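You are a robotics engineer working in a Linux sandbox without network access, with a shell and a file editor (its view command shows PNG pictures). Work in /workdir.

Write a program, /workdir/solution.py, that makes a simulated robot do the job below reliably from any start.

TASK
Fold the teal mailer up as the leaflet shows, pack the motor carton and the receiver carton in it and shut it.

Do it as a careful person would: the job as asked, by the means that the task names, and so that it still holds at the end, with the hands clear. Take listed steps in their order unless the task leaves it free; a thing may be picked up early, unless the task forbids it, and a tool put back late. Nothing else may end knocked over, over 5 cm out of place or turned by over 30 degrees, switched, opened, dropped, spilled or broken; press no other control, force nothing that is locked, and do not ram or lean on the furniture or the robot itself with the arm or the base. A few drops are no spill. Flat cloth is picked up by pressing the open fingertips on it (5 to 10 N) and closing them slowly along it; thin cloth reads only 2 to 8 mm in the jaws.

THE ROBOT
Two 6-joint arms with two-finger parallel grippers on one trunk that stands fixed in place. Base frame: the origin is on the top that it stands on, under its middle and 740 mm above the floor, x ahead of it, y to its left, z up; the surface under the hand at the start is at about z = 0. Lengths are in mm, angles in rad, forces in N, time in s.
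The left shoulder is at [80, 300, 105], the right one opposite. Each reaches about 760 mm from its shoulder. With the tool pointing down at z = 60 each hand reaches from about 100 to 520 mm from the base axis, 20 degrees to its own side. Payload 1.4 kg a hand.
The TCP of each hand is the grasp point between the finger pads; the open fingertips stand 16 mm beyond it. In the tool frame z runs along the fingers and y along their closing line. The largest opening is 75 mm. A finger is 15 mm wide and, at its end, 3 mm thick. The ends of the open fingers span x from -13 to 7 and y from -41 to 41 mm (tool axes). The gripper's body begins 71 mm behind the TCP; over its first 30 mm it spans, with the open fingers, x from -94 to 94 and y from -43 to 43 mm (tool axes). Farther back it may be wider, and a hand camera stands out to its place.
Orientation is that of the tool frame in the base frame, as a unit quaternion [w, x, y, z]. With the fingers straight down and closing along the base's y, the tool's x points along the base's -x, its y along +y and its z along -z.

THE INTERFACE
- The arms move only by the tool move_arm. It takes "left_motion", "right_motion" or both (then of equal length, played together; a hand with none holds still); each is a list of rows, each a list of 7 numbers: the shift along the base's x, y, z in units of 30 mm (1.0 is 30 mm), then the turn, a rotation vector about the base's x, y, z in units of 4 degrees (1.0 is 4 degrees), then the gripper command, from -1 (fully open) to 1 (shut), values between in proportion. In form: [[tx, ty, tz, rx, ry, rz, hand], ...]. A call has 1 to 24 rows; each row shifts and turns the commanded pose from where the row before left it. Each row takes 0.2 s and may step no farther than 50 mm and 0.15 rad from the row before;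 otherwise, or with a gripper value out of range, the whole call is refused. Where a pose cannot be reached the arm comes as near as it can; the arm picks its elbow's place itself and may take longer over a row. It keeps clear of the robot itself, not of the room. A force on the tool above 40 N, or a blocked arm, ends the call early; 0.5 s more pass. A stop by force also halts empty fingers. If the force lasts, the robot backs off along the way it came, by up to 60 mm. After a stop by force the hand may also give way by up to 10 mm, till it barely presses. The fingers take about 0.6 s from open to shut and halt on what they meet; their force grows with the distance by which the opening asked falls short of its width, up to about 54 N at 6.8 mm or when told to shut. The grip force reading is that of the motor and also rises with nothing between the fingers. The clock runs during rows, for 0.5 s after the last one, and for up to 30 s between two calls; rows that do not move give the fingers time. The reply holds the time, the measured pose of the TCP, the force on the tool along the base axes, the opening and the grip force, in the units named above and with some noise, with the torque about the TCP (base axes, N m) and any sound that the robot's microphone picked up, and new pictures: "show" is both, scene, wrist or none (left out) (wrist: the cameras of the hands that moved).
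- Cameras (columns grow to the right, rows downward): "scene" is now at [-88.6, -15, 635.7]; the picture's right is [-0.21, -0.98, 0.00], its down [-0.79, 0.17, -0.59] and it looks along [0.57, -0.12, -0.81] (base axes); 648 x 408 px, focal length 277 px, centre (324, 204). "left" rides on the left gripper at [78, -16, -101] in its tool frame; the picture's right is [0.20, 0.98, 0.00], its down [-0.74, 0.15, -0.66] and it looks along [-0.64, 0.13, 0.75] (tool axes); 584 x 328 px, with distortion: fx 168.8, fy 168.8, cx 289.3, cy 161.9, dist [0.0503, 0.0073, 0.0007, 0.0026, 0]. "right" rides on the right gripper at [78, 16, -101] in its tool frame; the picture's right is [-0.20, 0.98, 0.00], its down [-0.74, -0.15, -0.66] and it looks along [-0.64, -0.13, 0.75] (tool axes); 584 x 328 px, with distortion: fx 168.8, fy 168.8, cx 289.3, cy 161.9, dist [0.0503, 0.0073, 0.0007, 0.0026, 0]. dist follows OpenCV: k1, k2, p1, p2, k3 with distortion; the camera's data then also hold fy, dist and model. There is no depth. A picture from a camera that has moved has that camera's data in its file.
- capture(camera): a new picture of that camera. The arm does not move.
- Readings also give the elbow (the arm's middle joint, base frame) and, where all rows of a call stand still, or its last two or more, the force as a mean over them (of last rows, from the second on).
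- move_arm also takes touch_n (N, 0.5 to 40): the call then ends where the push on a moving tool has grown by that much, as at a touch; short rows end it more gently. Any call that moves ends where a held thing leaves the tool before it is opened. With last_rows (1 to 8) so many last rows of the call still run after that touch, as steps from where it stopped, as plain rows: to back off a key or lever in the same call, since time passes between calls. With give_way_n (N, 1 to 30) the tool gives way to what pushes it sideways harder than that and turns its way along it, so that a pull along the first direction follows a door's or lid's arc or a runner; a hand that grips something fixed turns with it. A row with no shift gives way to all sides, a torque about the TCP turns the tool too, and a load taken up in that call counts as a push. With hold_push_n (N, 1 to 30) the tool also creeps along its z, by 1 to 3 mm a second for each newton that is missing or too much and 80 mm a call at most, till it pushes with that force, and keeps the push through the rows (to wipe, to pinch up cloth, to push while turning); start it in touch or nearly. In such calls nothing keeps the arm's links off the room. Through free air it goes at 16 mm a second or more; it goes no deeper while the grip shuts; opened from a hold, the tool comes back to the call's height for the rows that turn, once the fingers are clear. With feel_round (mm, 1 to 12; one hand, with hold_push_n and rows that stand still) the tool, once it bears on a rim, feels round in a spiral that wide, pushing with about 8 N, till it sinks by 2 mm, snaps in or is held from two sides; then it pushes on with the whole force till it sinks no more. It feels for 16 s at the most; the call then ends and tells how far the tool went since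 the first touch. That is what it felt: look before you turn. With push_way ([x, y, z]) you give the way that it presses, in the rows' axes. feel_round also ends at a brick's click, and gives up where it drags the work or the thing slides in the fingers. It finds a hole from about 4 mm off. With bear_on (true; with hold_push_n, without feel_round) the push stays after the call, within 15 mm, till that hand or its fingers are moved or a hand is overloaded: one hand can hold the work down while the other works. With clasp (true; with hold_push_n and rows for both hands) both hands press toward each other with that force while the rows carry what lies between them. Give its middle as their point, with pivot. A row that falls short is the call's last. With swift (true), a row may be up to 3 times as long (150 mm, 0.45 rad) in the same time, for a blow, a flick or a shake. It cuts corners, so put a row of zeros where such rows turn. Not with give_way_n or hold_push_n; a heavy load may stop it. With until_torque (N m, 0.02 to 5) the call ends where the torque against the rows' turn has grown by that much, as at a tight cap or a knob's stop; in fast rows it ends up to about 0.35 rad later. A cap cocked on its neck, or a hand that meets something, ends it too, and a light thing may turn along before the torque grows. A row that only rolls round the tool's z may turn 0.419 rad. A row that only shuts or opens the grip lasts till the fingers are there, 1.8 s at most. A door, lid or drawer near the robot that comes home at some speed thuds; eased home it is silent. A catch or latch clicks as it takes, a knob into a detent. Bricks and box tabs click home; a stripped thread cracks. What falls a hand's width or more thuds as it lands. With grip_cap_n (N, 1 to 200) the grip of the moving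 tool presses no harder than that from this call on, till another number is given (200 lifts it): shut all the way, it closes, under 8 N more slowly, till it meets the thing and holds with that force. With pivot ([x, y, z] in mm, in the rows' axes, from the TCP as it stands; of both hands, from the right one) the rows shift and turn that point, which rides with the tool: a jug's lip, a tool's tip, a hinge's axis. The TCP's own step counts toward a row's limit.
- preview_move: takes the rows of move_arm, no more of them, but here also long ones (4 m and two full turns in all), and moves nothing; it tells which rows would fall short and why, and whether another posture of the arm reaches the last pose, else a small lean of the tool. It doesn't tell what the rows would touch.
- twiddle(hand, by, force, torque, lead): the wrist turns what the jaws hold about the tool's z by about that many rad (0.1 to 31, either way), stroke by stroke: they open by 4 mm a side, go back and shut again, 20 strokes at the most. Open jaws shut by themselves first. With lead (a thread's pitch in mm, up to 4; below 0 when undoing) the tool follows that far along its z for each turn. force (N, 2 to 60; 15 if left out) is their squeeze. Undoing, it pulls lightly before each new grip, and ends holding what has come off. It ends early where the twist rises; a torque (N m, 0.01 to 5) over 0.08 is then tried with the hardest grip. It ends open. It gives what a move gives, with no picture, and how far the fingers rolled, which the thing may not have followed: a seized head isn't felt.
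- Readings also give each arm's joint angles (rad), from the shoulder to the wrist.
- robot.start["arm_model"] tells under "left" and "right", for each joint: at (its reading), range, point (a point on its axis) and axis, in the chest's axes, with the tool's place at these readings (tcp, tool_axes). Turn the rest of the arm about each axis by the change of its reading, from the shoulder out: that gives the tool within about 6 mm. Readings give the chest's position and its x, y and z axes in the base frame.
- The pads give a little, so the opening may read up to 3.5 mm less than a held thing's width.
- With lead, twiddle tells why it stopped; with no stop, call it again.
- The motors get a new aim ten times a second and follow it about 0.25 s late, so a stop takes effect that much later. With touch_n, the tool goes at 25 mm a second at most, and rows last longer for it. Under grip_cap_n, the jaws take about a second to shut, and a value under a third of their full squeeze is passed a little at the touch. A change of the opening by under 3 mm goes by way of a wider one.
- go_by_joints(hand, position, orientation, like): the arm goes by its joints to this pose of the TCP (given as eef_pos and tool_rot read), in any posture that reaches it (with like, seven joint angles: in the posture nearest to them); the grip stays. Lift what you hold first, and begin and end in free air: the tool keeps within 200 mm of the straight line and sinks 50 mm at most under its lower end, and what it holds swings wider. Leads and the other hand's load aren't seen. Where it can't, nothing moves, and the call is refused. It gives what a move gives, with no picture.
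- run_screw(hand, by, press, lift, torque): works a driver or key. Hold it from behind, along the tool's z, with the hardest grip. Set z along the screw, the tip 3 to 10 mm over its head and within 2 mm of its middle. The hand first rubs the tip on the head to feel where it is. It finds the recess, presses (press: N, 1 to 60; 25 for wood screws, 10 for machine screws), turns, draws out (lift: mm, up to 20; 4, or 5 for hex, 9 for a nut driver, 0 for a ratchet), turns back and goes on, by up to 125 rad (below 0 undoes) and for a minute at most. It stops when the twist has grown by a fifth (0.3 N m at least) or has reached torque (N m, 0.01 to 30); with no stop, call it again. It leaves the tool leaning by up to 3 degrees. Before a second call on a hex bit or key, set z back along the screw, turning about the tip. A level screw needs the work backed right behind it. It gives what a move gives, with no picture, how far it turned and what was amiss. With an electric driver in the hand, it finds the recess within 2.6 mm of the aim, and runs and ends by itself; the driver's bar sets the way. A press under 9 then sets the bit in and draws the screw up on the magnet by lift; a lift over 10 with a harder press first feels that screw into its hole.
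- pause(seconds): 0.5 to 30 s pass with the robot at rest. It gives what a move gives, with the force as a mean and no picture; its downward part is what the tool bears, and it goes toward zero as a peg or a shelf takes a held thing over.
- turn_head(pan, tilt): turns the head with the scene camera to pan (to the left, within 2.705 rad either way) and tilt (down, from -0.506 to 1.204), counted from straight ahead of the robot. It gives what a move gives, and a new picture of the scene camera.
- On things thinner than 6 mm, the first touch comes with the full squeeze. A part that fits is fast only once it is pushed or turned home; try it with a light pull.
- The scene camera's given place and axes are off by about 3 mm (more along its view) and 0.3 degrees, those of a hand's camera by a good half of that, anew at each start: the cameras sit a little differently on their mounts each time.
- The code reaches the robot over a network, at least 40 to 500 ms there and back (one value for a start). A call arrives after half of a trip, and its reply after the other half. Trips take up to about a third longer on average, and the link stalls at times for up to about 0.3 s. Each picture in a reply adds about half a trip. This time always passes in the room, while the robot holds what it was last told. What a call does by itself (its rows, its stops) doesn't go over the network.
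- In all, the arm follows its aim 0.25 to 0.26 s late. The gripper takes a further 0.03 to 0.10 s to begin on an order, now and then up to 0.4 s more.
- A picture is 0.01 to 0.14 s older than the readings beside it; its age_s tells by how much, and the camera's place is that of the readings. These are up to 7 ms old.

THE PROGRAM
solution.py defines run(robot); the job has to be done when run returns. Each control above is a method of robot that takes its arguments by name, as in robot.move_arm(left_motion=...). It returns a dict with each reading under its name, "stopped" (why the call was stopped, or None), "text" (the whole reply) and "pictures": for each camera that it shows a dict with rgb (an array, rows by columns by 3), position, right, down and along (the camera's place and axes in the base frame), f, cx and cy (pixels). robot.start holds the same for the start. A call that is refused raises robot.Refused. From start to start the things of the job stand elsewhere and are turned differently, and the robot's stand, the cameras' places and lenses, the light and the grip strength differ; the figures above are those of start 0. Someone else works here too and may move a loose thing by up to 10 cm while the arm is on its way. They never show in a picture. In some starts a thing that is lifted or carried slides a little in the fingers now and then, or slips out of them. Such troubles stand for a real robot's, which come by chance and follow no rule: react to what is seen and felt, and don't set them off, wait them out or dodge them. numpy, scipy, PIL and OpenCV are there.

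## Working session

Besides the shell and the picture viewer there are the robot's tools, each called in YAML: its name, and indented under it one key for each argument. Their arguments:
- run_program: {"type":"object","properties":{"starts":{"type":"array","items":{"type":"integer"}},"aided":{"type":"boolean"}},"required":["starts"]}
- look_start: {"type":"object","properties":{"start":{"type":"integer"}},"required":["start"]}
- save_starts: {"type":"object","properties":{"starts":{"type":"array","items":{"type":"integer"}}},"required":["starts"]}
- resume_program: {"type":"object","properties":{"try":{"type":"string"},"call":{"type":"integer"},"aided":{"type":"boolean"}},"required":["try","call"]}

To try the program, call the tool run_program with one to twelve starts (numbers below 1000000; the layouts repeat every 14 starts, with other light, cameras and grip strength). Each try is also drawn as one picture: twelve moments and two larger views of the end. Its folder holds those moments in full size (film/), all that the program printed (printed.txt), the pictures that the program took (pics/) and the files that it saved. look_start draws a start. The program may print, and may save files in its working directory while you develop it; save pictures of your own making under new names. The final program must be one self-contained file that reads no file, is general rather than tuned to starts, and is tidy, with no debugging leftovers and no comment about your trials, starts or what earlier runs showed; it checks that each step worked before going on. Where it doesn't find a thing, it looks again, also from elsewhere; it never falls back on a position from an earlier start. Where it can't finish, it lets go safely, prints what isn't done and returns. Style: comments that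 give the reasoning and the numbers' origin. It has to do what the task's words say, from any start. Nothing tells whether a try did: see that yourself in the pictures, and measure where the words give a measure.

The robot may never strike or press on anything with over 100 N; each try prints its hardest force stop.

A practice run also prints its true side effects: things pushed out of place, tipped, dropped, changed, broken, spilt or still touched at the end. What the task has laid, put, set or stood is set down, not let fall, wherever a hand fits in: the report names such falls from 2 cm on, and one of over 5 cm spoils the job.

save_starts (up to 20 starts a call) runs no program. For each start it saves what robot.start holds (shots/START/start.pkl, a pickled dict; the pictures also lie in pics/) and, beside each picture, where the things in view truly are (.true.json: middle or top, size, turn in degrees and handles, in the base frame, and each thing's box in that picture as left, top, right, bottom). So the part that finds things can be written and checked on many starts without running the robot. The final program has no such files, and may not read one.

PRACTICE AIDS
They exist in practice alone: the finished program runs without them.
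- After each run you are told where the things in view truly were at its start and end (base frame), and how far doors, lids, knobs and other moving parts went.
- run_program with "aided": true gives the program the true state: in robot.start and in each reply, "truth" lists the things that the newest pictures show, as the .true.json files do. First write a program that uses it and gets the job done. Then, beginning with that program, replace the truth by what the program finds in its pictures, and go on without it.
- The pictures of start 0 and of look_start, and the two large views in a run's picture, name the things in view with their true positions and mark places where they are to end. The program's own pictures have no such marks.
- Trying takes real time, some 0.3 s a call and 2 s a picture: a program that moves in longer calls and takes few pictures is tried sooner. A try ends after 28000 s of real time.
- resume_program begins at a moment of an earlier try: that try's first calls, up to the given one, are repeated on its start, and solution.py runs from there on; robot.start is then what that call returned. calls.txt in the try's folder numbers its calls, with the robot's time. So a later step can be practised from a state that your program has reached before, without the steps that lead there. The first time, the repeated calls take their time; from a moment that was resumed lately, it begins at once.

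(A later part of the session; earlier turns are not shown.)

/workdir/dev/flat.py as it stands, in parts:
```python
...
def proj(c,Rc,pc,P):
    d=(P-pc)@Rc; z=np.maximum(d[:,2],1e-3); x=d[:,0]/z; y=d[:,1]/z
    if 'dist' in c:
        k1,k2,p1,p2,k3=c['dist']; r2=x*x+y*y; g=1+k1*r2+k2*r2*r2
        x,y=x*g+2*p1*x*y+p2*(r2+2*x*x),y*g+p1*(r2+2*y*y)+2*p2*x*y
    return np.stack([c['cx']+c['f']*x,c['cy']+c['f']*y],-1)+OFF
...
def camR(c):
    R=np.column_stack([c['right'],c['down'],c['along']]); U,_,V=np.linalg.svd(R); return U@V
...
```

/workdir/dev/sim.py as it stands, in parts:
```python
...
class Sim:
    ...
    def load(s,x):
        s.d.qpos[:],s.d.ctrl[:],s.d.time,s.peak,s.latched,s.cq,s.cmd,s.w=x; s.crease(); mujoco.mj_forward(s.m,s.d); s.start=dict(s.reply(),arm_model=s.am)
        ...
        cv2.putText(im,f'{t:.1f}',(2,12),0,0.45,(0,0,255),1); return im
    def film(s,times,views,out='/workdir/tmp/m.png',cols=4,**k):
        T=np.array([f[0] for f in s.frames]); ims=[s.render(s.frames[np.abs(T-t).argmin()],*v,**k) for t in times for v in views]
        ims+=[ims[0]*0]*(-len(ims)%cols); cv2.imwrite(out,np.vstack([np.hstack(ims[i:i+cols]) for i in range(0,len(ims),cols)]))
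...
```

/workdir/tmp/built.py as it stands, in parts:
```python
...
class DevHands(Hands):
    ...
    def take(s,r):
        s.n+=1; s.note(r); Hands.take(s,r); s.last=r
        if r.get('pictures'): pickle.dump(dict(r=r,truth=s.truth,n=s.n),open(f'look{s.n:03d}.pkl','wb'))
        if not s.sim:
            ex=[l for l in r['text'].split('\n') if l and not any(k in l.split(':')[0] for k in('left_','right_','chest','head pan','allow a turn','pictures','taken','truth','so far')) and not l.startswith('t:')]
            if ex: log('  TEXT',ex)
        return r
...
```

```bash
cd /workdir; ls shots shots/0 shots/0/pics; cat dev/flat.py; python3 - <<'EOF'
import json,glob,pickle,numpy as np
for n in range(14):
    T={}
    for f in glob.glob(f'shots/{n}/pics/*.true.json'):
        d=json.load(open(f)); d=d if isinstance(d,list) else d.get('things',d)
        for t in d: T[t['name']]=t
    s=pickle.load(open(f'shots/{n}/start.pkl','rb'))
    print(n,'|'.join(f"{k}:{np.round(t.get('centre',t.get('top')))[:2].astype(int).tolist()},{t.get('yaw')}" for k,t in T.items() if not k.startswith('teal mailer ')), 'L',np.round(s['left_eef_pos']),'R',np.round(s['right_eef_pos']),s['head pan, tilt'])
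print(T)
EOF
```

```text
shots:
0
1
10
11
12
13
2
3
4
5
6
7
8
9

shots/0:
pics
start.pkl

shots/0/pics:
000_left.json
000_left.png
000_left.true.json
000_right.json
000_right.png
000_right.true.json
000_scene.json
000_scene.png
000_scene.true.json
import numpy as np,cv2
from scipy.ndimage import map_coordinates
from scipy.optimize import least_squares
from scipy.spatial.transform import Rotation as Rot
def rv(v): return Rot.from_rotvec(v).as_matrix()
HALF=[(99,0),(100.4,5.2),(104.3,9.1),(109.5,10.5),(109.5,80),(107.3,80),(106,99),(91.5,124.3),(57,124.3),(52.5,120),(52,80),(49.8,83),(49.8,144.3),(45.8,144.3),(42.8,209.8),(0,209.8),
(-42.8,209.8),(-45.8,144.3),(-49.8,144.3),(-49.8,83),(-52,80),(-52.5,120),(-57,124.3),(-91.5,124.3),(-106,99),(-107.3,80),(-110,80),(-110,72),(-113,71.5),(-115,80.8),(-118.6,90.5),(-125.3,100.5),(-132.6,108.5),(-146.6,119.8),(-154.3,124),(-179,124),(-197.5,72.5),(-204,72.5),(-204,67.3),(-238,67),(-247,64),(-253.5,58.5),(-257.5,51),(-259,42),(-259,0)]
SKIP={9,10,11,18,19,20,26,27,4,12,17,36,37}
def samples(step=6):
    P=[];N=[];I=[]
    for s in(1,-1):
        for i in range(len(HALF)-1):
            if i in SKIP and i not in (9,11,18,20): continue
            a=np.array(HALF[i])*[1,s]; b=np.array(HALF[i+1])*[1,s]
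            if i in(9,20): continue
            if i==11: a=np.array([49.8,127*s])
            if i==18: b=np.array([-49.8,127*s])
            if i==14: b=np.array([12,209.8*s])
            if i==15: a=np.array([-12,209.8*s])
            L=np.linalg.norm(b-a); t=(b-a)/L; n=max(1,int(L/step))
            for k in range(n): P.append([*(a+(b-a)*(k+.5)/n),3]); N.append([t[1]*s,-t[0]*s,0]); I.append(i)
    return np.array(P),np.array(N),np.array(I)
def proj(c,Rc,pc,P):
    d=(P-pc)@Rc; z=np.maximum(d[:,2],1e-3); x=d[:,0]/z; y=d[:,1]/z
    if 'dist' in c:
        k1,k2,p1,p2,k3=c['dist']; r2=x*x+y*y; g=1+k1*r2+k2*r2*r2
        x,y=x*g+2*p1*x*y+p2*(r2+2*x*x),y*g+p1*(r2+2*y*y)+2*p2*x*y
    return np.stack([c['cx']+c['f']*x,c['cy']+c['f']*y],-1)+OFF
OFF=-0.5
def camR(c):
    R=np.column_stack([c['right'],c['down'],c['along']]); U,_,V=np.linalg.svd(R); return U@V
def maps(rgb):
    f=cv2.GaussianBlur(rgb.astype(np.float32),(0,0),0.6)
    return f[...,1]-f[...,0],f[...,1]
def find(c,M,Rc,pc,P,N,rad):
    C,G=M
    a=proj(c,Rc,pc,P); n0=proj(c,Rc,pc,P+N*0.5)-a; t=proj(c,Rc,pc,P+np.cross([0,0,1],N)*0.5)-a
    t/=np.linalg.norm(t,axis=1)[:,None]+1e-9; n=np.c_[t[:,1],-t[:,0]]; n*=np.sign((n*n0).sum(1))[:,None]
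    s=np.arange(-rad-3,rad+3.01,0.5)
    X=a[:,None]+n[:,None]*s[None,:,None]
    h,w=C.shape
    ins=(X[...,0]>1)&(X[...,0]<w-2)&(X[...,1]>1)&(X[...,1]<h-2)
    cc=map_coordinates(C,[X[...,1],X[...,0]],order=1,mode='nearest'); gg=map_coordinates(G,[X[...,1],X[...,0]],order=1,mode='nearest')
    te=cc/(2*gg-cc+8)
    k=np.arange(6,len(s)-6)
    g=cc[:,k-2]-cc[:,k+2]
    ok=(te[:,k-5]>0.16)&(te[:,k+6]<0.08)&(gg[:,k+6]>0.75*gg[:,k-5])&ins[:,k-6]&ins[:,k+6]
    sc=np.where(ok,g/(gg[:,k-5]+5)*np.exp(-0.5*(s[k]/rad)**2),-1)
    j=sc.argmax(1); i=np.arange(len(P)); good=sc[i,j]>0.08
    kk=k[j]; gm=lambda o:cc[i,kk+o-2]-cc[i,kk+o+2]
    den=gm(-1)-2*gm(0)+gm(1); off=np.clip(np.where(den<-1e-6,0.5*(gm(-1)-gm(1))/np.minimum(den,-1e-6),0),-1,1)
    q=a+n*(s[kk]+0.5*off)[:,None]
    good&=((P-pc)@Rc[:,2]>30)&(np.linalg.norm(n0,axis=1)>0.1)
    return good,q,n
def fitcam(c,P,N,rads=(25,18,12,7,4,3,3)):
    M=maps(c['rgb']); R0=camR(c); p0=np.array(c['position']); x=np.zeros(6)
    for rad in rads:
        g,q,n=find(c,M,rv(x[3:]/200)@R0,p0+x[:3],P,N,rad)
        f=lambda x:np.r_[((proj(c,rv(x[3:]/200)@R0,p0+x[:3],P[g])-q[g])*n[g]).sum(1),x*(0.3 if rad>10 else 0.02)]
        r=least_squares(f,x,loss='soft_l1' if rad>5 else 'cauchy',f_scale=max(0.5,rad/6)); x=r.x
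    e=r.fun[:-6]
    return rv(x[3:]/200)@R0,p0+x[:3],x,e,g,q,n
0 teal mailer:[169, -106],96.0|motor carton:[164, -414],34.0|receiver carton:[247, 138],-79.0|new propeller:[242, -585],90.0|propeller block:[242, -585],90.0|scrap tray:[102, -570],90.0|wire guard:[137, -800],90.0|cracked propeller:[137, -800],90.0|testbed leaflet:[-137, -800],90.0 L [398. 294. 115.] R [ 190. -628.  117.] [-0.208, 0.946]
1 teal mailer:[231, -61],87.0|motor carton:[257, -393],126.0|receiver carton:[197, 214],-83.0|new propeller:[242, -585],90.0|propeller block:[242, -585],90.0|scrap tray:[102, -570],90.0|wire guard:[137, -800],90.0|cracked propeller:[137, -800],90.0 L [397. 295. 115.] R [ 205. -519.  120.] [-0.269, 1.021]
2 teal mailer:[168, -101],112.0|motor carton:[224, -439],-119.0|receiver carton:[6, 126],-68.0|new propeller:[192, -635],90.0|propeller block:[192, -635],90.0|scrap tray:[52, -620],90.0|wire guard:[87, -850],90.0|cracked propeller:[87, -850],90.0 L [399. 295. 116.] R [ 191. -630.  118.] [-0.312, 1.189]
3 teal mailer:[175, -112],53.0|motor carton:[293, -361],-180.0|receiver carton:[257, 241],-106.0|new propeller:[242, -585],90.0|propeller block:[242, -585],90.0 L [397. 295. 115.] R [ 398. -295.  121.] [-0.202, 1.11]
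4 teal mailer:[282, -81],55.0|motor carton:[251, -448],-119.0|receiver carton:[308, 159],37.0|scrap tray:[152, -620],90.0|new propeller:[292, -635],90.0|wire guard:[187, -850],90.0|cracked propeller:[187, -850],90.0 L [399. 294. 110.] R [ 192. -526.  120.] [-0.344, 1.047]
5 teal mailer:[183, -43],79.0|motor carton:[268, -310],-176.0|receiver carton:[253, 306],109.0|new propeller:[242, -585],90.0|propeller block:[242, -585],90.0 L [399. 294. 116.] R [ 399. -294.  121.] [-0.035, 1.11]
6 teal mailer:[261, -83],99.0|motor carton:[277, -357],-53.0|receiver carton:[250, 218],-4.0 L [396. 294. 116.] R [ 398. -295.  121.] [-0.358, 1.108]
7 teal mailer:[168, -59],61.0|motor carton:[264, -241],-136.0|receiver carton:[101, 179],1.0|new propeller:[242, -585],90.0|propeller block:[242, -585],90.0 L [392. 295. 120.] R [ 398. -295.  122.] [0.124, 0.949]
8 teal mailer:[206, -107],95.0|motor carton:[228, -418],145.0|receiver carton:[1, 131],98.0|new propeller:[192, -635],90.0|propeller block:[192, -635],90.0|scrap tray:[52, -620],90.0|wire guard:[87, -850],90.0|cracked propeller:[87, -850],90.0 L [399. 294. 116.] R [ 189. -629.  118.] [-0.574, 1.178]
9 teal mailer:[197, -100],127.0|motor carton:[221, -440],-150.0|receiver carton:[170, 207],-2.0|new propeller:[242, -635],90.0|propeller block:[242, -635],90.0|scrap tray:[102, -620],90.0|wire guard:[137, -850],90.0|cracked propeller:[137, -850],90.0|testbed leaflet:[-137, -850],90.0 L [397. 295. 116.] R [ 189. -629.  118.] [-0.237, 1.121]
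10 teal mailer:[226, -113],106.0|motor carton:[203, -392],64.0|receiver carton:[222, 181],-170.0|scrap tray:[152, -570],90.0|new propeller:[292, -585],90.0|propeller block:[292, -585],90.0|wire guard:[187, -800],90.0|cracked propeller:[187, -800],90.0|testbed leaflet:[-87, -800],90.0 L [398. 295. 115.] R [ 200. -625.  117.] [-0.162, 0.997]
11 teal mailer:[190, -40],84.0|motor carton:[250, -351],-55.0|receiver carton:[37, 153],164.0|new propeller:[242, -585],90.0|propeller block:[242, -585],90.0 L [392. 294. 117.] R [ 398. -295.  121.] [0.079, 1.065]
12 teal mailer:[149, -77],98.0|motor carton:[210, -409],-162.0|receiver carton:[193, 229],131.0|new propeller:[192, -635],90.0|propeller block:[192, -635],90.0|scrap tray:[52, -620],90.0|wire guard:[87, -850],90.0 L [397. 295. 116.] R [ 172. -535.  120.] [-0.021, 0.97]
13 teal mailer:[195, -122],102.0|motor carton:[192, -415],43.0|receiver carton:[89, 165],155.0|new propeller:[242, -585],90.0|propeller block:[242, -585],90.0|scrap tray:[102, -570],90.0|wire guard:[137, -800],90.0|cracked propeller:[137, -800],90.0|testbed leaflet:[-137, -800],90.0 L [398. 294. 118.] R [ 190. -629.  120.] [-0.262, 1.201]
{'teal mailer': {'name': 'teal mailer', 'centre': [195.0, -122.0, 2.0], 'size': [166.0, 98.0, 3.0], 'yaw': 102.0, 'tilt': 0, 'foot_top_z': [0.0, 3.0]}, 'motor carton': {'name': 'motor carton', 'centre': [192.0, -415.0, 10.0], 'size': [62.0, 44.0, 20.0], 'yaw': 43.0, 'tilt': 0, 'foot_top_z': [0.0, 20.0]}, 'teal mailer inside': {'name': 'teal mailer inside', 'top': [191.0, -123.0, 3.0], 'size': [122.0, 71.0], 'yaw': 102.0}, 'receiver carton': {'name': 'receiver carton', 'centre': [89.0, 165.0, 9.0], 'size': [70.0, 46.0, 17.0], 'yaw': 155.0, 'tilt': 0, 'foot_top_z': [0.0, 17.0]}, 'new propeller': {'name': 'new propeller', 'centre':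 [242.0, -585.0, 17.0], 'size': [152.0, 21.0, 9.0], 'yaw': 90.0, 'tilt': 0, 'foot_top_z': [12.0, 21.0]}, 'propeller block': {'name': 'propeller block', 'centre': [242.0, -585.0, 9.0], 'size': [32.0, 32.0, 17.0], 'yaw': 90.0, 'tilt': 0, 'foot_top_z': [0.0, 17.0]}, 'scrap tray': {'name': 'scrap tray', 'centre': [102.0, -570.0, 11.0], 'size': [190.0, 85.0, 22.0], 'yaw': 90.0, 'tilt': 0, 'foot_top_z': [0.0, 22.0]}, 'wire guard': {'name': 'wire guard', 'centre': [137.0, -800.0, 93.0], 'size': [188.0, 188.0, 82.0], 'yaw': 90.0, 'tilt': 0, 'foot_top_z': [52.0, 134.0]}, 'cracked propeller': {'name': 'cracked propeller', 'centre': [137.0, -800.0, 67.0], 'size': [152.0, 21.0, 9.0], 'yaw': 90.0, 'tilt': 0, 'foot_top_z': [62.0, 71.0]}, 'teal mailer left inner wall': {'name': 'teal mailer left inner wall', 'centre': [232.0, -299.0, 2.0], 'handles': [[237.0, -321.0, 2.0]], 'moves': 'turns', 'axis': [-0.98, -0.21, 0.0], 'pivot': [226.0, -270.0, 2.0], 'now': -0.0, 'shut_open': [90.0, 0.0]}, 'teal mailer right front ear': {'name': 'teal mailer right front ear', 'centre': [250.0, -7.0, 2.0], 'handles': [[243.0, 8.0, 2.0]], 'moves': 'turns', 'axis': [0.98, 0.21, 0.0], 'pivot': [257.0, -27.0, 2.0], 'now': -0.0, 'shut_open': [90.0, 0.0]}, 'teal mailer right inner wall': {'name': 'teal mailer right inner wall', 'centre': [157.0, 55.0, 2.0], 'handles': [[153.0, 77.0, 2.0]], 'moves': 'turns', 'axis': [0.98, 0.21, 0.0], 'pivot': [163.0, 26.0, 2.0], 'now': -0.0, 'shut_open': [90.0, 0.0]}, 'testbed leaflet': {'name': 'testbed leaflet', 'centre': [-137.0, -800.0, 133.0], 'size': [420.0, 193.0, 265.0], 'yaw': 90.0, 'tilt': 0, 'foot_top_z': [0.0, 265.0]}, 'teal mailer left wall top': {'name': 'teal mailer left wall top', 'centre': [225.0, -267.0, 2.0], 'moves': 'turns', 'axis': [-0.98, -0.21, 0.0], 'pivot':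 [225.0, -263.0, 2.0], 'now': -0.0, 'shut_open': [90.0, 0.0]}, 'teal mailer right wall top': {'name': 'teal mailer right wall top', 'centre': [164.0, 23.0, 2.0], 'moves': 'turns', 'axis': [0.98, 0.21, 0.0], 'pivot': [165.0, 19.0, 2.0], 'now': -0.0, 'shut_open': [90.0, 0.0]}, 'teal mailer right outer wall': {'name': 'teal mailer right outer wall', 'centre': [171.0, -10.0, 2.0], 'moves': 'turns', 'axis': [0.98, 0.21, 0.0], 'pivot': [177.0, -40.0, 2.0], 'now': -0.0, 'shut_open': [90.0, 0.0]}}
```

```bash
cd /workdir; cat dev/mont.py; python3 - <<'EOF'
import pickle,numpy as np,cv2,sys
sys.path.insert(0,'dev')
from flat import *
ims=[]
for n in range(14):
    s=pickle.load(open(f'shots/{n}/start.pkl','rb')); c=s['pictures']['scene']
    X,Y=np.meshgrid(np.arange(450,-200,-2.5),np.arange(550,-650,-2.5),indexing='ij')
    P=np.c_[X.ravel(),Y.ravel(),0*X.ravel()]; uv=proj(c,camR(c),np.array(c['position']),P).reshape(*X.shape,2).astype(np.float32)
    im=cv2.remap(c['rgb'][...,::-1].copy(),uv[...,0],uv[...,1],1)
    for y in range(-600,501,100): cv2.line(im,(int((550-y)/2.5),0),(int((550-y)/2.5),4 if y else 12),(0,0,255),1)
    for x in range(-100,401,100): cv2.line(im,(0,int((450-x)/2.5)),(4 if x else 12,int((450-x)/2.5)),(0,0,255),1)
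    cv2.putText(im,str(n),(15,25),0,.7,(0,255,255),2); ims.append(im)
ims.append(ims[0]*0)
cv2.imwrite('tmp/m.png',np.vstack([np.hstack(ims[i:i+3]) for i in range(0,15,3)]))
EOF
```

```text
import cv2,numpy as np,sys,glob
# usage: mont.py out cols scale files...
out=sys.argv[1]; cols=int(sys.argv[2]); sc=float(sys.argv[3]); fs=sys.argv[4:]
ims=[]
for f in fs:
    im=cv2.imread(f); im=cv2.resize(im,None,fx=sc,fy=sc,interpolation=cv2.INTER_CUBIC if sc>1 else cv2.INTER_AREA)
    cv2.putText(im,f.split('/')[-1][:-4],(3,14),0,0.5,(0,255,255),1); ims.append(im)
h=max(i.shape[0] for i in ims); w=max(i.shape[1] for i in ims)
rows=(len(ims)+cols-1)//cols
M=np.zeros((rows*h,cols*w,3),np.uint8)
for k,im in enumerate(ims): M[k//cols*h:k//cols*h+im.shape[0],k%cols*w:k%cols*w+im.shape[1]]=im
cv2.imwrite(out,M)
```

View /workdir/tmp/m.png

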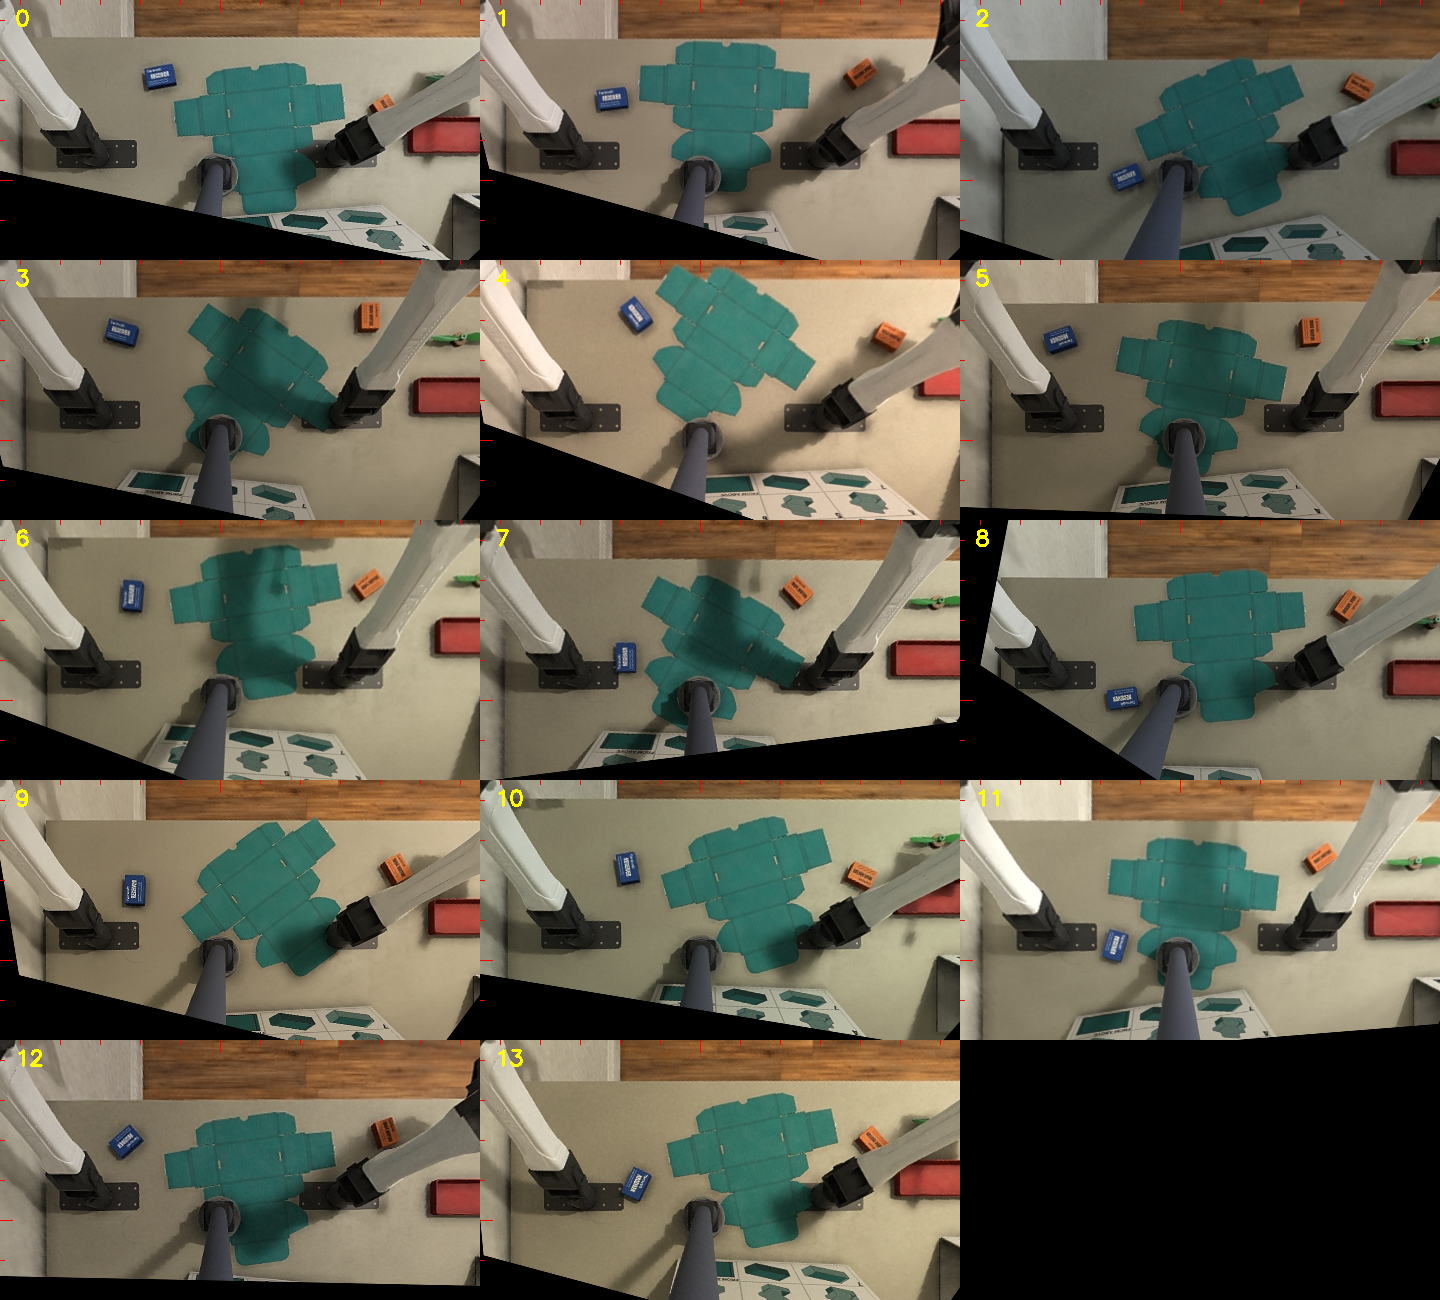

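```bash
cd /workdir/dev; ls -lt | head -50; ls ../src; grep -l fitcam *.py; for r in ../runs/00[2-9]* ../runs/01[0-2]*; do echo $r $(ls $r | tr '\n' ' '); done
```

```text
total 144
-rw-r--r-- 1 agent agent   188 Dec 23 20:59 m1.py
-rw-r--r-- 1 agent agent 16027 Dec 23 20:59 ops.py
-rw-r--r-- 1 agent agent  1119 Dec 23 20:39 m3.py
-rw-r--r-- 1 agent agent  1902 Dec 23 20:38 clr.py
-rw-r--r-- 1 agent agent  1092 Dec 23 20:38 t.py
-rw-r--r-- 1 agent agent 14607 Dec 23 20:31 sim.py
-rw-r--r-- 1 agent agent  4580 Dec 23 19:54 devkit.py
-rw-r--r-- 1 agent agent   821 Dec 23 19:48 q1.py
-rw-r--r-- 1 agent agent   788 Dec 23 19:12 m2.py
-rw-r--r-- 1 agent agent  1350 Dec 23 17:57 fake.py
-rw-r--r-- 1 agent agent   382 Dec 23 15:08 t1.py
-rw-r--r-- 1 agent agent  1777 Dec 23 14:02 x1.py
-rw-r--r-- 1 agent agent   372 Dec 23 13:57 rs.py
-rwxr-xr-x 1 agent agent   105 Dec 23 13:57 mk.sh
-rw-r--r-- 1 agent agent   602 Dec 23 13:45 e3.py
-rw-r--r-- 1 agent agent  5946 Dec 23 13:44 base.py
-rw-r--r-- 1 agent agent  1140 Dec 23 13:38 e4.py
-rw-r--r-- 1 agent agent   949 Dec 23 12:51 j1.py
-rwxr-xr-x 1 agent agent   285 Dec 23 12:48 l.sh
-rw-r--r-- 1 agent agent  1962 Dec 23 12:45 c3.py
-rw-r--r-- 1 agent agent   887 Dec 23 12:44 c2.py
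-rw-r--r-- 1 agent agent  1115 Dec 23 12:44 c1.py
-rw-r--r-- 1 agent agent  3563 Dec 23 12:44 flat.py
-rw-r--r-- 1 agent agent  1074 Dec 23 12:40 e2.py
-rw-r--r-- 1 agent agent  2313 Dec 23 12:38 rect.py
-rw-r--r-- 1 agent agent   618 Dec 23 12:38 mont.py
-rw-r--r-- 1 agent agent   920 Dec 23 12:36 e1.py
-rw-r--r-- 1 agent agent  1859 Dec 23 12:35 kin.py
a_core.py
c1.py
flat.py
../runs/002_start1 pics
../runs/003_start4 calls.txt film film.png pics printed.txt solution.py
../runs/004_start4 calls.txt film film.png pics printed.txt solution.py
../runs/005_start4 calls.txt film film.png pics printed.txt solution.py
../runs/006_start6 calib.pkl calib_fit.pkl calls.txt film film.png pics printed.txt solution.py
../runs/007_start6 calls.txt film film.png hist.pkl log.txt pics printed.txt solution.py
../runs/008_start6 calls.txt film film.png hist.pkl log.txt pics printed.txt solution.py
../runs/009_start6 calls.txt film film.png hist.pkl log.txt pics printed.txt solution.py
../runs/010_start6 calls.txt film film.png hist.pkl log.txt pics printed.txt solution.py
../runs/011_start6 calls.txt film film.png hist.pkl log.txt pics printed.txt solution.py
../runs/012_start6 calls.txt film film.png hist.pkl log.txt pics printed.txt solution.py
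```

```bash
cd /workdir/dev; cat e2.py c1.py c3.py; python3 c3.py; cat /workdir/runs/058_start6/pics/267_right.json; echo; python3 -c "
import pickle
s=pickle.load(open('/workdir/shots/6/start.pkl','rb')); print({k:v for k,v in s['pictures']['left'].items() if k!='rgb'}); print({k:v for k,v in s['pictures']['scene'].items() if k!='rgb'}); print(s['arm_model']); print(s.keys())"
```

```text
def run(robot):
    b=Bot(robot)
    D=tool([0,0,-1],[0,1,0])
    b.head(0,1.2)
    b.go(left=([300,200,130],D),right=([300,-250,130],D))
    rng=np.random.default_rng(1)
    K={h:Kin(robot.start['arm_model'][h]) for h in H}
    log=[]
    for h,s in (('right',-1),('left',1)):
        n=0
        while n<22:
            p=np.array([rng.uniform(200,380),rng.uniform(-60,180)*s-40,rng.uniform(60,130)])
            yaw=rng.uniform(-0.3,1.6)*-s
            R=rv([rng.uniform(-0.3,0.7)*-s,rng.uniform(-0.6,0.3),0])@rv([0,0,yaw])@D
            q,e=K[h].ik(p,R)
            if e>0.5 or (np.minimum(q-K[h].rng[:,0],K[h].rng[:,1]-q)<0.12).any(): continue
            cam=p+R@[78,0,-101]; al=R@[-0.64,0,0.75]
            if al[2]>-0.55: continue
            hit=cam-al*cam[2]/al[2]
            if np.hypot(hit[0]-260,hit[1]+60)>170: continue
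            b.go(**{h:(p,R)},hold=2,show='wrist'); n+=1
            log.append({k:v for k,v in b.r.items() if k!='text'}); log[-1]['hand']=h
        b.go(**{h:([300,250*s,130],D)})
    pickle.dump((robot.start,log),open('calib.pkl','wb'))
import pickle,sys
from flat import *
import kin
np.set_printoptions(precision=1,suppress=True,linewidth=200)
st,log=pickle.load(open(sys.argv[1],'rb'))
m=[t for t in st['truth'] if t['name']=='teal mailer'][0]
P,N,I=samples(); Rb=rv([0,0,np.radians(m['yaw']-90)]); P=P@Rb.T+[*m['centre'][:2],0]; N=N@Rb.T
out=[];ims=[]
for r in log:
    h=r['hand']; c=r['pictures'][h]
    R,p,x,e,g,q,n=fitcam(c,P,N)
    Rt=kin.quat2R(r[h+'_tool_rot']); pt=np.array(r[h+'_eef_pos']); dR=R@camR(c).T
    tp=p+dR@(pt-c['position'])
    print(h,g.sum(),'rms %.2f'%np.sqrt(np.mean(np.minimum(e**2,4))),'dTCP',tp-pt,'drot',np.degrees(x[3:]/200),'tool',np.degrees(Rt.T@x[3:]/200))
    out.append(dict(h=h,c={k:v for k,v in c.items() if k!='rgb'},R=R,p=p,g=g,q=q,n=n,e=e,r={k:v for k,v in r.items() if k!='pictures'}))
    im=c['rgb'][...,::-1].copy()
    for a in proj(c,R,p,P): cv2.circle(im,tuple(int(round(v)) for v in np.clip(a,-9,999)),0,(0,0,255))
    ims.append(im)
pickle.dump((st['arm_model'],P,N,I,out),open(sys.argv[1][:-4]+'_fit.pkl','wb'))
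cv2.imwrite('/workdir/tmp/m.png',np.vstack([np.hstack(ims[i:i+2]) for i in(0,30)]))
import pickle,sys
from flat import *
import kin
np.set_printoptions(precision=2,suppress=True,linewidth=200)
am,P,N,I,out=pickle.load(open(sys.argv[1],'rb'))
K={h:kin.Kin(am[h]) for h in am}
cen=P.mean(0)*[1,1,0]
for o in out:
    h=o['h']; q=np.array(o['r'][h+'_joint angles'])[kin.IDX]; o['qq']=q
    p,R,Pj,A=K[h].fk(q,True); o['Pj']=Pj;o['A']=A
    com=p-R[:,2]*120
    o['tau']=np.array([A[i]@np.cross(com-Pj[i],[0,0,-1]) for i in range(6)])/100
    o['Rt']=kin.quat2R(o['r'][h+'_tool_rot']); o['pt']=np.array(o['r'][h+'_eef_pos'])
    F=np.array(o['r'][h+'_contact_force']); M=np.array(o['r'][h+'_moment'])
    o['ft']=np.array([A[i]@(np.cross(p-Pj[i],F)/1000+M) for i in range(6)])
def pose(o,x,mode):
    y=x[3:27] if o['h']=='right' else x[27:51]
    dq=np.radians(y[:6]+('s' in mode)*y[12:18]*(o['tau']-[0,2.7,2.2,-.3,0,0])+('f' in mode)*y[18:24]*o['ft'])
    R=np.eye(3);t=np.zeros(3)
    for i in range(6):
        Ri=rv(o['A'][i]*dq[i]); t=t+R@(o['Pj'][i]-Ri@o['Pj'][i]); R=R@Ri
    k=('c' in mode)
    pc=R@(np.array(o['c']['position'])+k*o['Rt']@y[6:9])+t; Rc=R@rv(k*o['Rt']@np.radians(y[9:12]))@camR(o['c'])
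    return Rc,pc
for mode in ['','c','cs','csf']:
    def f(x):
        PP=(P-cen)@rv([0,0,np.radians(x[2])]).T+cen+[x[0],x[1],0]
        r=[((proj(o['c'],*pose(o,x,mode),PP[o['g']])-o['q'])*o['n']).sum(1) if 0 else ((proj(o['c'],*pose(o,x,mode),PP[o['g']])-o['q'][o['g']])*o['n'][o['g']]).sum(1) for o in out]
        return np.r_[np.concatenate(r),x*0.3]
    r=least_squares(f,np.zeros(51),loss='soft_l1',f_scale=0.5); x=r.x
    print(mode,'rms',np.sqrt(np.mean(np.minimum(r.fun**2,9))),'box',x[:3]); print(x[3:27].reshape(4,6));print(x[27:].reshape(4,6))
    E=[]
    for o in out:
        Rc,pc=pose(o,x,mode); loc=camR(o['c']).T@(o['pt']-o['c']['position'])
        a=(pc+Rc@loc-cen-[x[0],x[1],0])@rv([0,0,np.radians(x[2])])+cen
        E.append(a-(o['p']+o['R']@loc))
    print(' tcp residual sd',np.std(E[:22],0),np.std(E[22:],0))
{"position": [149.9, -136.2, 116.6], "right": [-0.8571, 0.3078, -0.413], "down": [-0.3615, 0.2119, 0.908], "along": [0.3669, 0.9276, -0.0704], "f": 168.8, "cx": 289.3, "cy": 161.9, "fy": 168.8, "dist": [0.0503, 0.0073, 0.0007, 0.0026, 0], "model": "radial", "age_s": 0.056}
{'position': array([320.8, 279.2, 218. ]), 'right': array([-0.2043,  0.9789, -0.0079]), 'down': array([0.7497, 0.1616, 0.6419]), 'along': array([ 0.6295,  0.1253, -0.7668]), 'f': 168.8, 'cx': 289.3, 'cy': 161.9, 'fy': 168.8, 'dist': array([0.0503, 0.0073, 0.0007, 0.0026, 0.    ]), 'model': 'radial', 'age_s': 0.033}
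{'position': array([-101.4,  -21.9,  624.7]), 'right': array([-0.3498, -0.9368,  0.    ]), 'down': array([-0.838 ,  0.3129, -0.447 ]), 'along': array([ 0.4187, -0.1563, -0.8946]), 'f': 260.6, 'cx': 324.0, 'cy': 204.0, 'age_s': 0.03}
{'left': {'at': [0.00977, 0.43965, 0.0, 1.32645, 1.39155, 1.55788, 0.01152], 'range': [[-2.58309, 3.01942], [-1.53589, 2.05949], [0.0, 0.0], [0.03491, 3.05433], [-1.53589, 1.53589], [0.03491, 3.10669], [-2.05949, 2.05949]], 'point': [[60.0, 300.0, -40.9], [80.0, 299.8, 0.0], [80.0, 299.8, 0.0], [192.3, 298.7, 238.9], [444.3, 296.2, 250.3], [482.6, 295.8, 175.6], [442.6, 295.8, 141.0]], 'axis': [[0.0, 0.0, -1.0], [0.0098, 1.0, 0.0], [0.0, 0.0, 0.0], [0.0098, 1.0, 0.0], [0.0098, 1.0, 0.0], [0.9998, -0.0098, -0.0161], [0.0162, 0.0128, 0.9998]], 'slides': [False, False, False, False, False, False, False], 'tcp': [396.4, 294.0, 10.7], 'tool_axes': [[-0.9999, -0.0017, 0.0162], [-0.0019, 0.9999, -0.0127], [-0.0162, -0.0128, -0.9998]]}, 'right': {'at': [0.00803, 0.45344, 0.0, 1.28613, 1.42419, 1.5591, 0.01204], 'range': [[-2.58309, 3.01942], [-1.53589, 2.05949], [0.0, 0.0], [0.03491, 3.05433], [-1.53589, 1.53589], [0.03491, 3.10669], [-2.05949, 2.05949]], 'point': [[60.0, -300.0, -40.9], [80.0, -299.8, 0.0], [80.0, -299.8, 0.0], [195.6, -298.9, 237.4], [447.2, -296.9, 255.4], [485.1, -296.6, 180.5], [444.8, -296.5, 146.1]], 'axis': [[0.0, 0.0, 1.0], [-0.008, 1.0, 0.0], [0.0, 0.0, 0.0], [-0.008, 1.0, 0.0], [-0.008, 1.0, 0.0], [-0.9997, -0.008, 0.0223], [-0.0224, 0.0116, -0.9997]], 'slides': [False, False, False, False, False, False, False], 'tcp': [397.9, -294.8, 16.1], 'tool_axes': [[-0.9997, 0.004, 0.0224], [0.0042, 0.9999, 0.0115], [-0.0224, 0.0116, -0.9997]]}}
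dict_keys(['stopped', 'text', 't', 'left_eef_pos', 'left_tool_rot', 'left_contact_force', 'left_moment', 'left_width', 'left_grip_force', 'left_joint angles', 'left_elbow', 'right_eef_pos', 'right_tool_rot', 'right_contact_force', 'right_moment', 'right_width', 'right_grip_force', 'right_joint angles', 'right_elbow', 'chest position', 'chest axes', 'head pan, tilt', 'pictures', 'arm_model'])Traceback (most recent call last):
  File "/workdir/dev/c3.py", line 5, in <module>
    am,P,N,I,out=pickle.load(open(sys.argv[1],'rb'))
                                  ~~~~~~~~^^^
IndexError: list index out of range
```

```bash
cd /workdir/dev; time python3 c3.py ../runs/006_start6/calib_fit.pkl; python3 -c "
import pickle
for n in range(0,14,2):
    s=pickle.load(open(f'/workdir/shots/{n}/start.pkl','rb')); print({k:(c['f'],c['cx'],c['cy'],c.get('fy'),list(c.get('dist',[])),c['rgb'].shape[:2]) for k,c in s['pictures'].items()}, s['pictures']['scene']['position'],s['chest position'])"
```

```text
 rms 1.1035632155616915 box [ 2.96 -0.31 -0.67]
[[-0.83  0.16 -0.09 -0.04 -0.23 -0.97]
 [-0.    0.    0.    0.    0.    0.  ]
 [ 0.    0.    0.   -0.   -0.    0.  ]
 [-0.   -0.   -0.   -0.    0.   -0.  ]]
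[[ 0.55 -0.21  0.39 -1.87  1.17  3.45]
 [ 0.    0.    0.    0.    0.    0.  ]
 [ 0.    0.    0.    0.    0.    0.  ]
 [ 0.    0.    0.    0.    0.    0.  ]]
 tcp residual sd [0.89 1.01 0.93] [1.44 0.78 0.89]
c rms 0.9871323844453757 box [ 0.37 -1.14 -0.83]
[[-0.69  0.4   0.35 -0.45 -0.27  0.28]
 [ 2.55 -0.59 -2.66  0.25 -0.29 -0.89]
 [ 0.    0.    0.   -0.    0.    0.  ]
 [-0.    0.   -0.   -0.    0.   -0.  ]]
[[ 0.91 -0.15  0.58 -2.    1.12 21.89]
 [ 0.04 38.26 -0.58 -0.1  -0.36 18.31]
 [ 0.    0.    0.    0.    0.    0.  ]
 [ 0.    0.    0.    0.    0.    0.  ]]
 tcp residual sd [1.05 0.71 0.93] [1.35 0.84 0.78]
cs rms 0.8528664167356711 box [ 0.11 -0.16 -0.66]
[[-0.59 -0.03 -0.07 -0.09 -0.35 -0.53]
 [ 1.77  1.38 -0.02  0.32  0.43 -0.13]
 [-0.    0.35 -0.18  1.59  1.17 -1.13]
 [ 0.   -0.   -0.    0.    0.    0.  ]]
[[ 0.79 -0.68  1.22 -2.15  1.29 21.97]
 [-0.03 36.58 -0.54 -0.03 -0.42 18.12]
 [-0.    0.27 -0.25  0.75 -0.25  2.27]
 [ 0.    0.    0.    0.    0.    0.  ]]
 tcp residual sd [0.96 0.77 0.9 ] [1.21 0.91 0.69]
csf rms 0.7595155170318916 box [ 0.65 -0.16 -0.68]
[[-0.68 -0.09 -0.15 -0.12 -0.41 -0.3 ]
 [ 1.99  0.81  0.53  0.43  0.53 -0.44]
 [ 0.    0.38 -0.25  1.61  1.32 -1.44]
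 [ 0.18  0.05 -0.   -0.13  0.8  -0.81]]
[[ 0.73 -0.9   1.29 -2.27  1.28  8.85]
 [ 0.75  8.86 -0.41 -0.09 -0.1   5.17]
 [ 0.    0.37 -0.13  0.65  0.06  1.29]
 [ 0.16  0.02 -0.11  0.16  0.25 -0.39]]
 tcp residual sd [0.91 0.78 0.87] [1.04 0.86 0.76]
{'scene': (276.8, 324.0, 204.0, None, [], (408, 648)), 'right': (168.8, 289.3, 161.9, 168.8, [np.float64(0.0503), np.float64(0.0073), np.float64(0.0007), np.float64(0.0026), np.float64(0.0)], (328, 584)), 'left': (168.8, 289.3, 161.9, 168.8, [np.float64(0.0503), np.float64(0.0073), np.float64(0.0007), np.float64(0.0026), np.float64(0.0)], (328, 584))} [-88.6 -15.  635.7] [0.1, -0.2, 105.0]
{'scene': (253.2, 324.0, 204.0, None, [], (408, 648)), 'right': (168.8, 289.3, 161.9, 168.8, [np.float64(0.0503), np.float64(0.0073), np.float64(0.0007), np.float64(0.0026), np.float64(0.0)], (328, 584)), 'left': (168.8, 289.3, 161.9, 168.8, [np.float64(0.0503), np.float64(0.0073), np.float64(0.0007), np.float64(0.0026), np.float64(0.0)], (328, 584))} [-106.1  -17.4  619.8] [0.0, -0.1, 105.0]
{'scene': (288.5, 324.0, 204.0, None, [], (408, 648)), 'right': (168.8, 289.3, 161.9, 168.8, [np.float64(0.0503), np.float64(0.0073), np.float64(0.0007), np.float64(0.0026), np.float64(0.0)], (328, 584)), 'left': (168.8, 289.3, 161.9, 168.8, [np.float64(0.0503), np.float64(0.0073), np.float64(0.0007), np.float64(0.0026), np.float64(0.0)], (328, 584))} [-97.2 -22.4 628.5] [0.0, 0.1, 104.9]
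{'scene': (260.6, 324.0, 204.0, None, [], (408, 648)), 'right': (168.8, 289.3, 161.9, 168.8, [np.float64(0.0503), np.float64(0.0073), np.float64(0.0007), np.float64(0.0026), np.float64(0.0)], (328, 584)), 'left': (168.8, 289.3, 161.9, 168.8, [np.float64(0.0503), np.float64(0.0073), np.float64(0.0007), np.float64(0.0026), np.float64(0.0)], (328, 584))} [-101.4  -21.9  624.7] [-0.1, 0.1, 104.8]
{'scene': (307.5, 324.0, 204.0, None, [], (408, 648)), 'right': (168.8, 289.3, 161.9, 168.8, [np.float64(0.0503), np.float64(0.0073), np.float64(0.0007), np.float64(0.0026), np.float64(0.0)], (328, 584)), 'left': (168.8, 289.3, 161.9, 168.8, [np.float64(0.0503), np.float64(0.0073), np.float64(0.0007), np.float64(0.0026), np.float64(0.0)], (328, 584))} [-111.7  -31.3  620.4] [-0.0, -0.0, 105.0]
{'scene': (280.7, 324.0, 204.0, None, [], (408, 648)), 'right': (168.8, 289.3, 161.9, 168.8, [np.float64(0.0503), np.float64(0.0073), np.float64(0.0007), np.float64(0.0026), np.float64(0.0)], (328, 584)), 'left': (168.8, 289.3, 161.9, 168.8, [np.float64(0.0503), np.float64(0.0073), np.float64(0.0007), np.float64(0.0026), np.float64(0.0)], (328, 584))} [-91.  -11.2 632.1] [-0.1, 0.1, 105.1]
{'scene': (243.1, 324.0, 204.0, None, [], (408, 648)), 'right': (168.8, 289.3, 161.9, 168.8, [np.float64(0.0503), np.float64(0.0073), np.float64(0.0007), np.float64(0.0026), np.float64(0.0)], (328, 584)), 'left': (168.8, 289.3, 161.9, 168.8, [np.float64(0.0503), np.float64(0.0073), np.float64(0.0007), np.float64(0.0026), np.float64(0.0)], (328, 584))} [-88.5  -1.5 633.9] [-0.0, 0.1, 105.0]
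real	0m26.531s
user	0m34.707s
sys	0m0.176s
```

```bash
cd /workdir/dev; cat > col.py <<'EOF'
import pickle,json,glob,numpy as np,cv2
from flat import *
np.set_printoptions(precision=2,suppress=True,linewidth=200)
crops=[]
for n in range(14):
    s=pickle.load(open(f'/workdir/shots/{n}/start.pkl','rb')); c=s['pictures']['scene']; im=c['rgb']
    d=json.load(open(f'/workdir/shots/{n}/pics/000_scene.true.json')); d=d if isinstance(d,list) else d.get('things',d); T={t['name']:t for t in d}
    out=[]; row=[]
    def at(p,r=2):
        u,v=np.round(proj(c,camR(c),np.array(c['position']),np.array([p],float))[0]).astype(int); return im[max(v-r,0):v+r+1,max(u-r,0):u+r+1].reshape(-1,3),u,v
    m=T['teal mailer']['centre']; out.append(np.median(at(m)[0],0))
    for k in('motor carton','receiver carton'):
        if k not in T: out.append(np.zeros(3)); row.append(np.zeros((120,120,3),np.uint8)); continue
        px,u,v=at(np.array(T[k]['centre'])*[1,1,2],6); px=px.astype(int); sc=(px[:,0]-px[:,2])*(1 if k[0]=='m' else -1); out.append(np.median(px[sc>=np.percentile(sc,60)],0))
        row.append(cv2.resize(im[v-20:v+20,u-20:u+20,::-1],(120,120),interpolation=cv2.INTER_CUBIC))
    out.append(np.median(at((280,380,0),4)[0],0)); out.append(np.median(at((470,-100,0),8)[0],0))
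    print(n,*[o.astype(int) for o in out]); crops.append(np.vstack(row))
cv2.imwrite('/workdir/tmp/m.png',np.vstack([np.hstack(crops[:7]),np.hstack(crops[7:])]))
EOF
python3 col.py
```

```text
0 [ 47 116 112] [130 123 111] [ 41  67 116] [131 124 105] [132  89  51]
1 [ 49 112 106] [123  61  32] [ 52  67 102] [137 123 103] [135  87  51]
2 [29 80 79] [135  75  40] [31 48 80] [101 100  89] [106  75  46]
3 [36 87 78] [191 105  57] [37 51 80] [110 100  81] [119  78  44]
4 [ 61 131 118] [212 109  63] [ 72  87 122] [168 146 117] [164 101  55]
5 [27 66 58] [168  91  51] [32 45 75] [109  98  78] [130  85  47]
6 [32 78 68] [208 122  68] [42 60 92] [129 119  94] [128  84  44]
7 [21 52 46] [201 114  65] [40 59 95] [120 111  90] [123  81  44]
8 [39 98 92] [184 108  67] [32 47 73] [119 113  94] [136  96  56]
9 [ 48 110  97] [203 115  66] [34 52 87] [131 117  91] [139  89  48]
10 [ 48 116 104] [216 132  76] [ 46  69 102] [127 123  98] [123  85  46]
11 [41 97 87] [238 138  78] [ 58  77 116] [154 145 119] [171 116  66]
12 [42 99 92] [118  63  35] [30 48 80] [119 109  89] [124  82  48]
13 [ 52 118 102] [227 133  75] [46 63 92] [137 125  96] [146  97  53]
```

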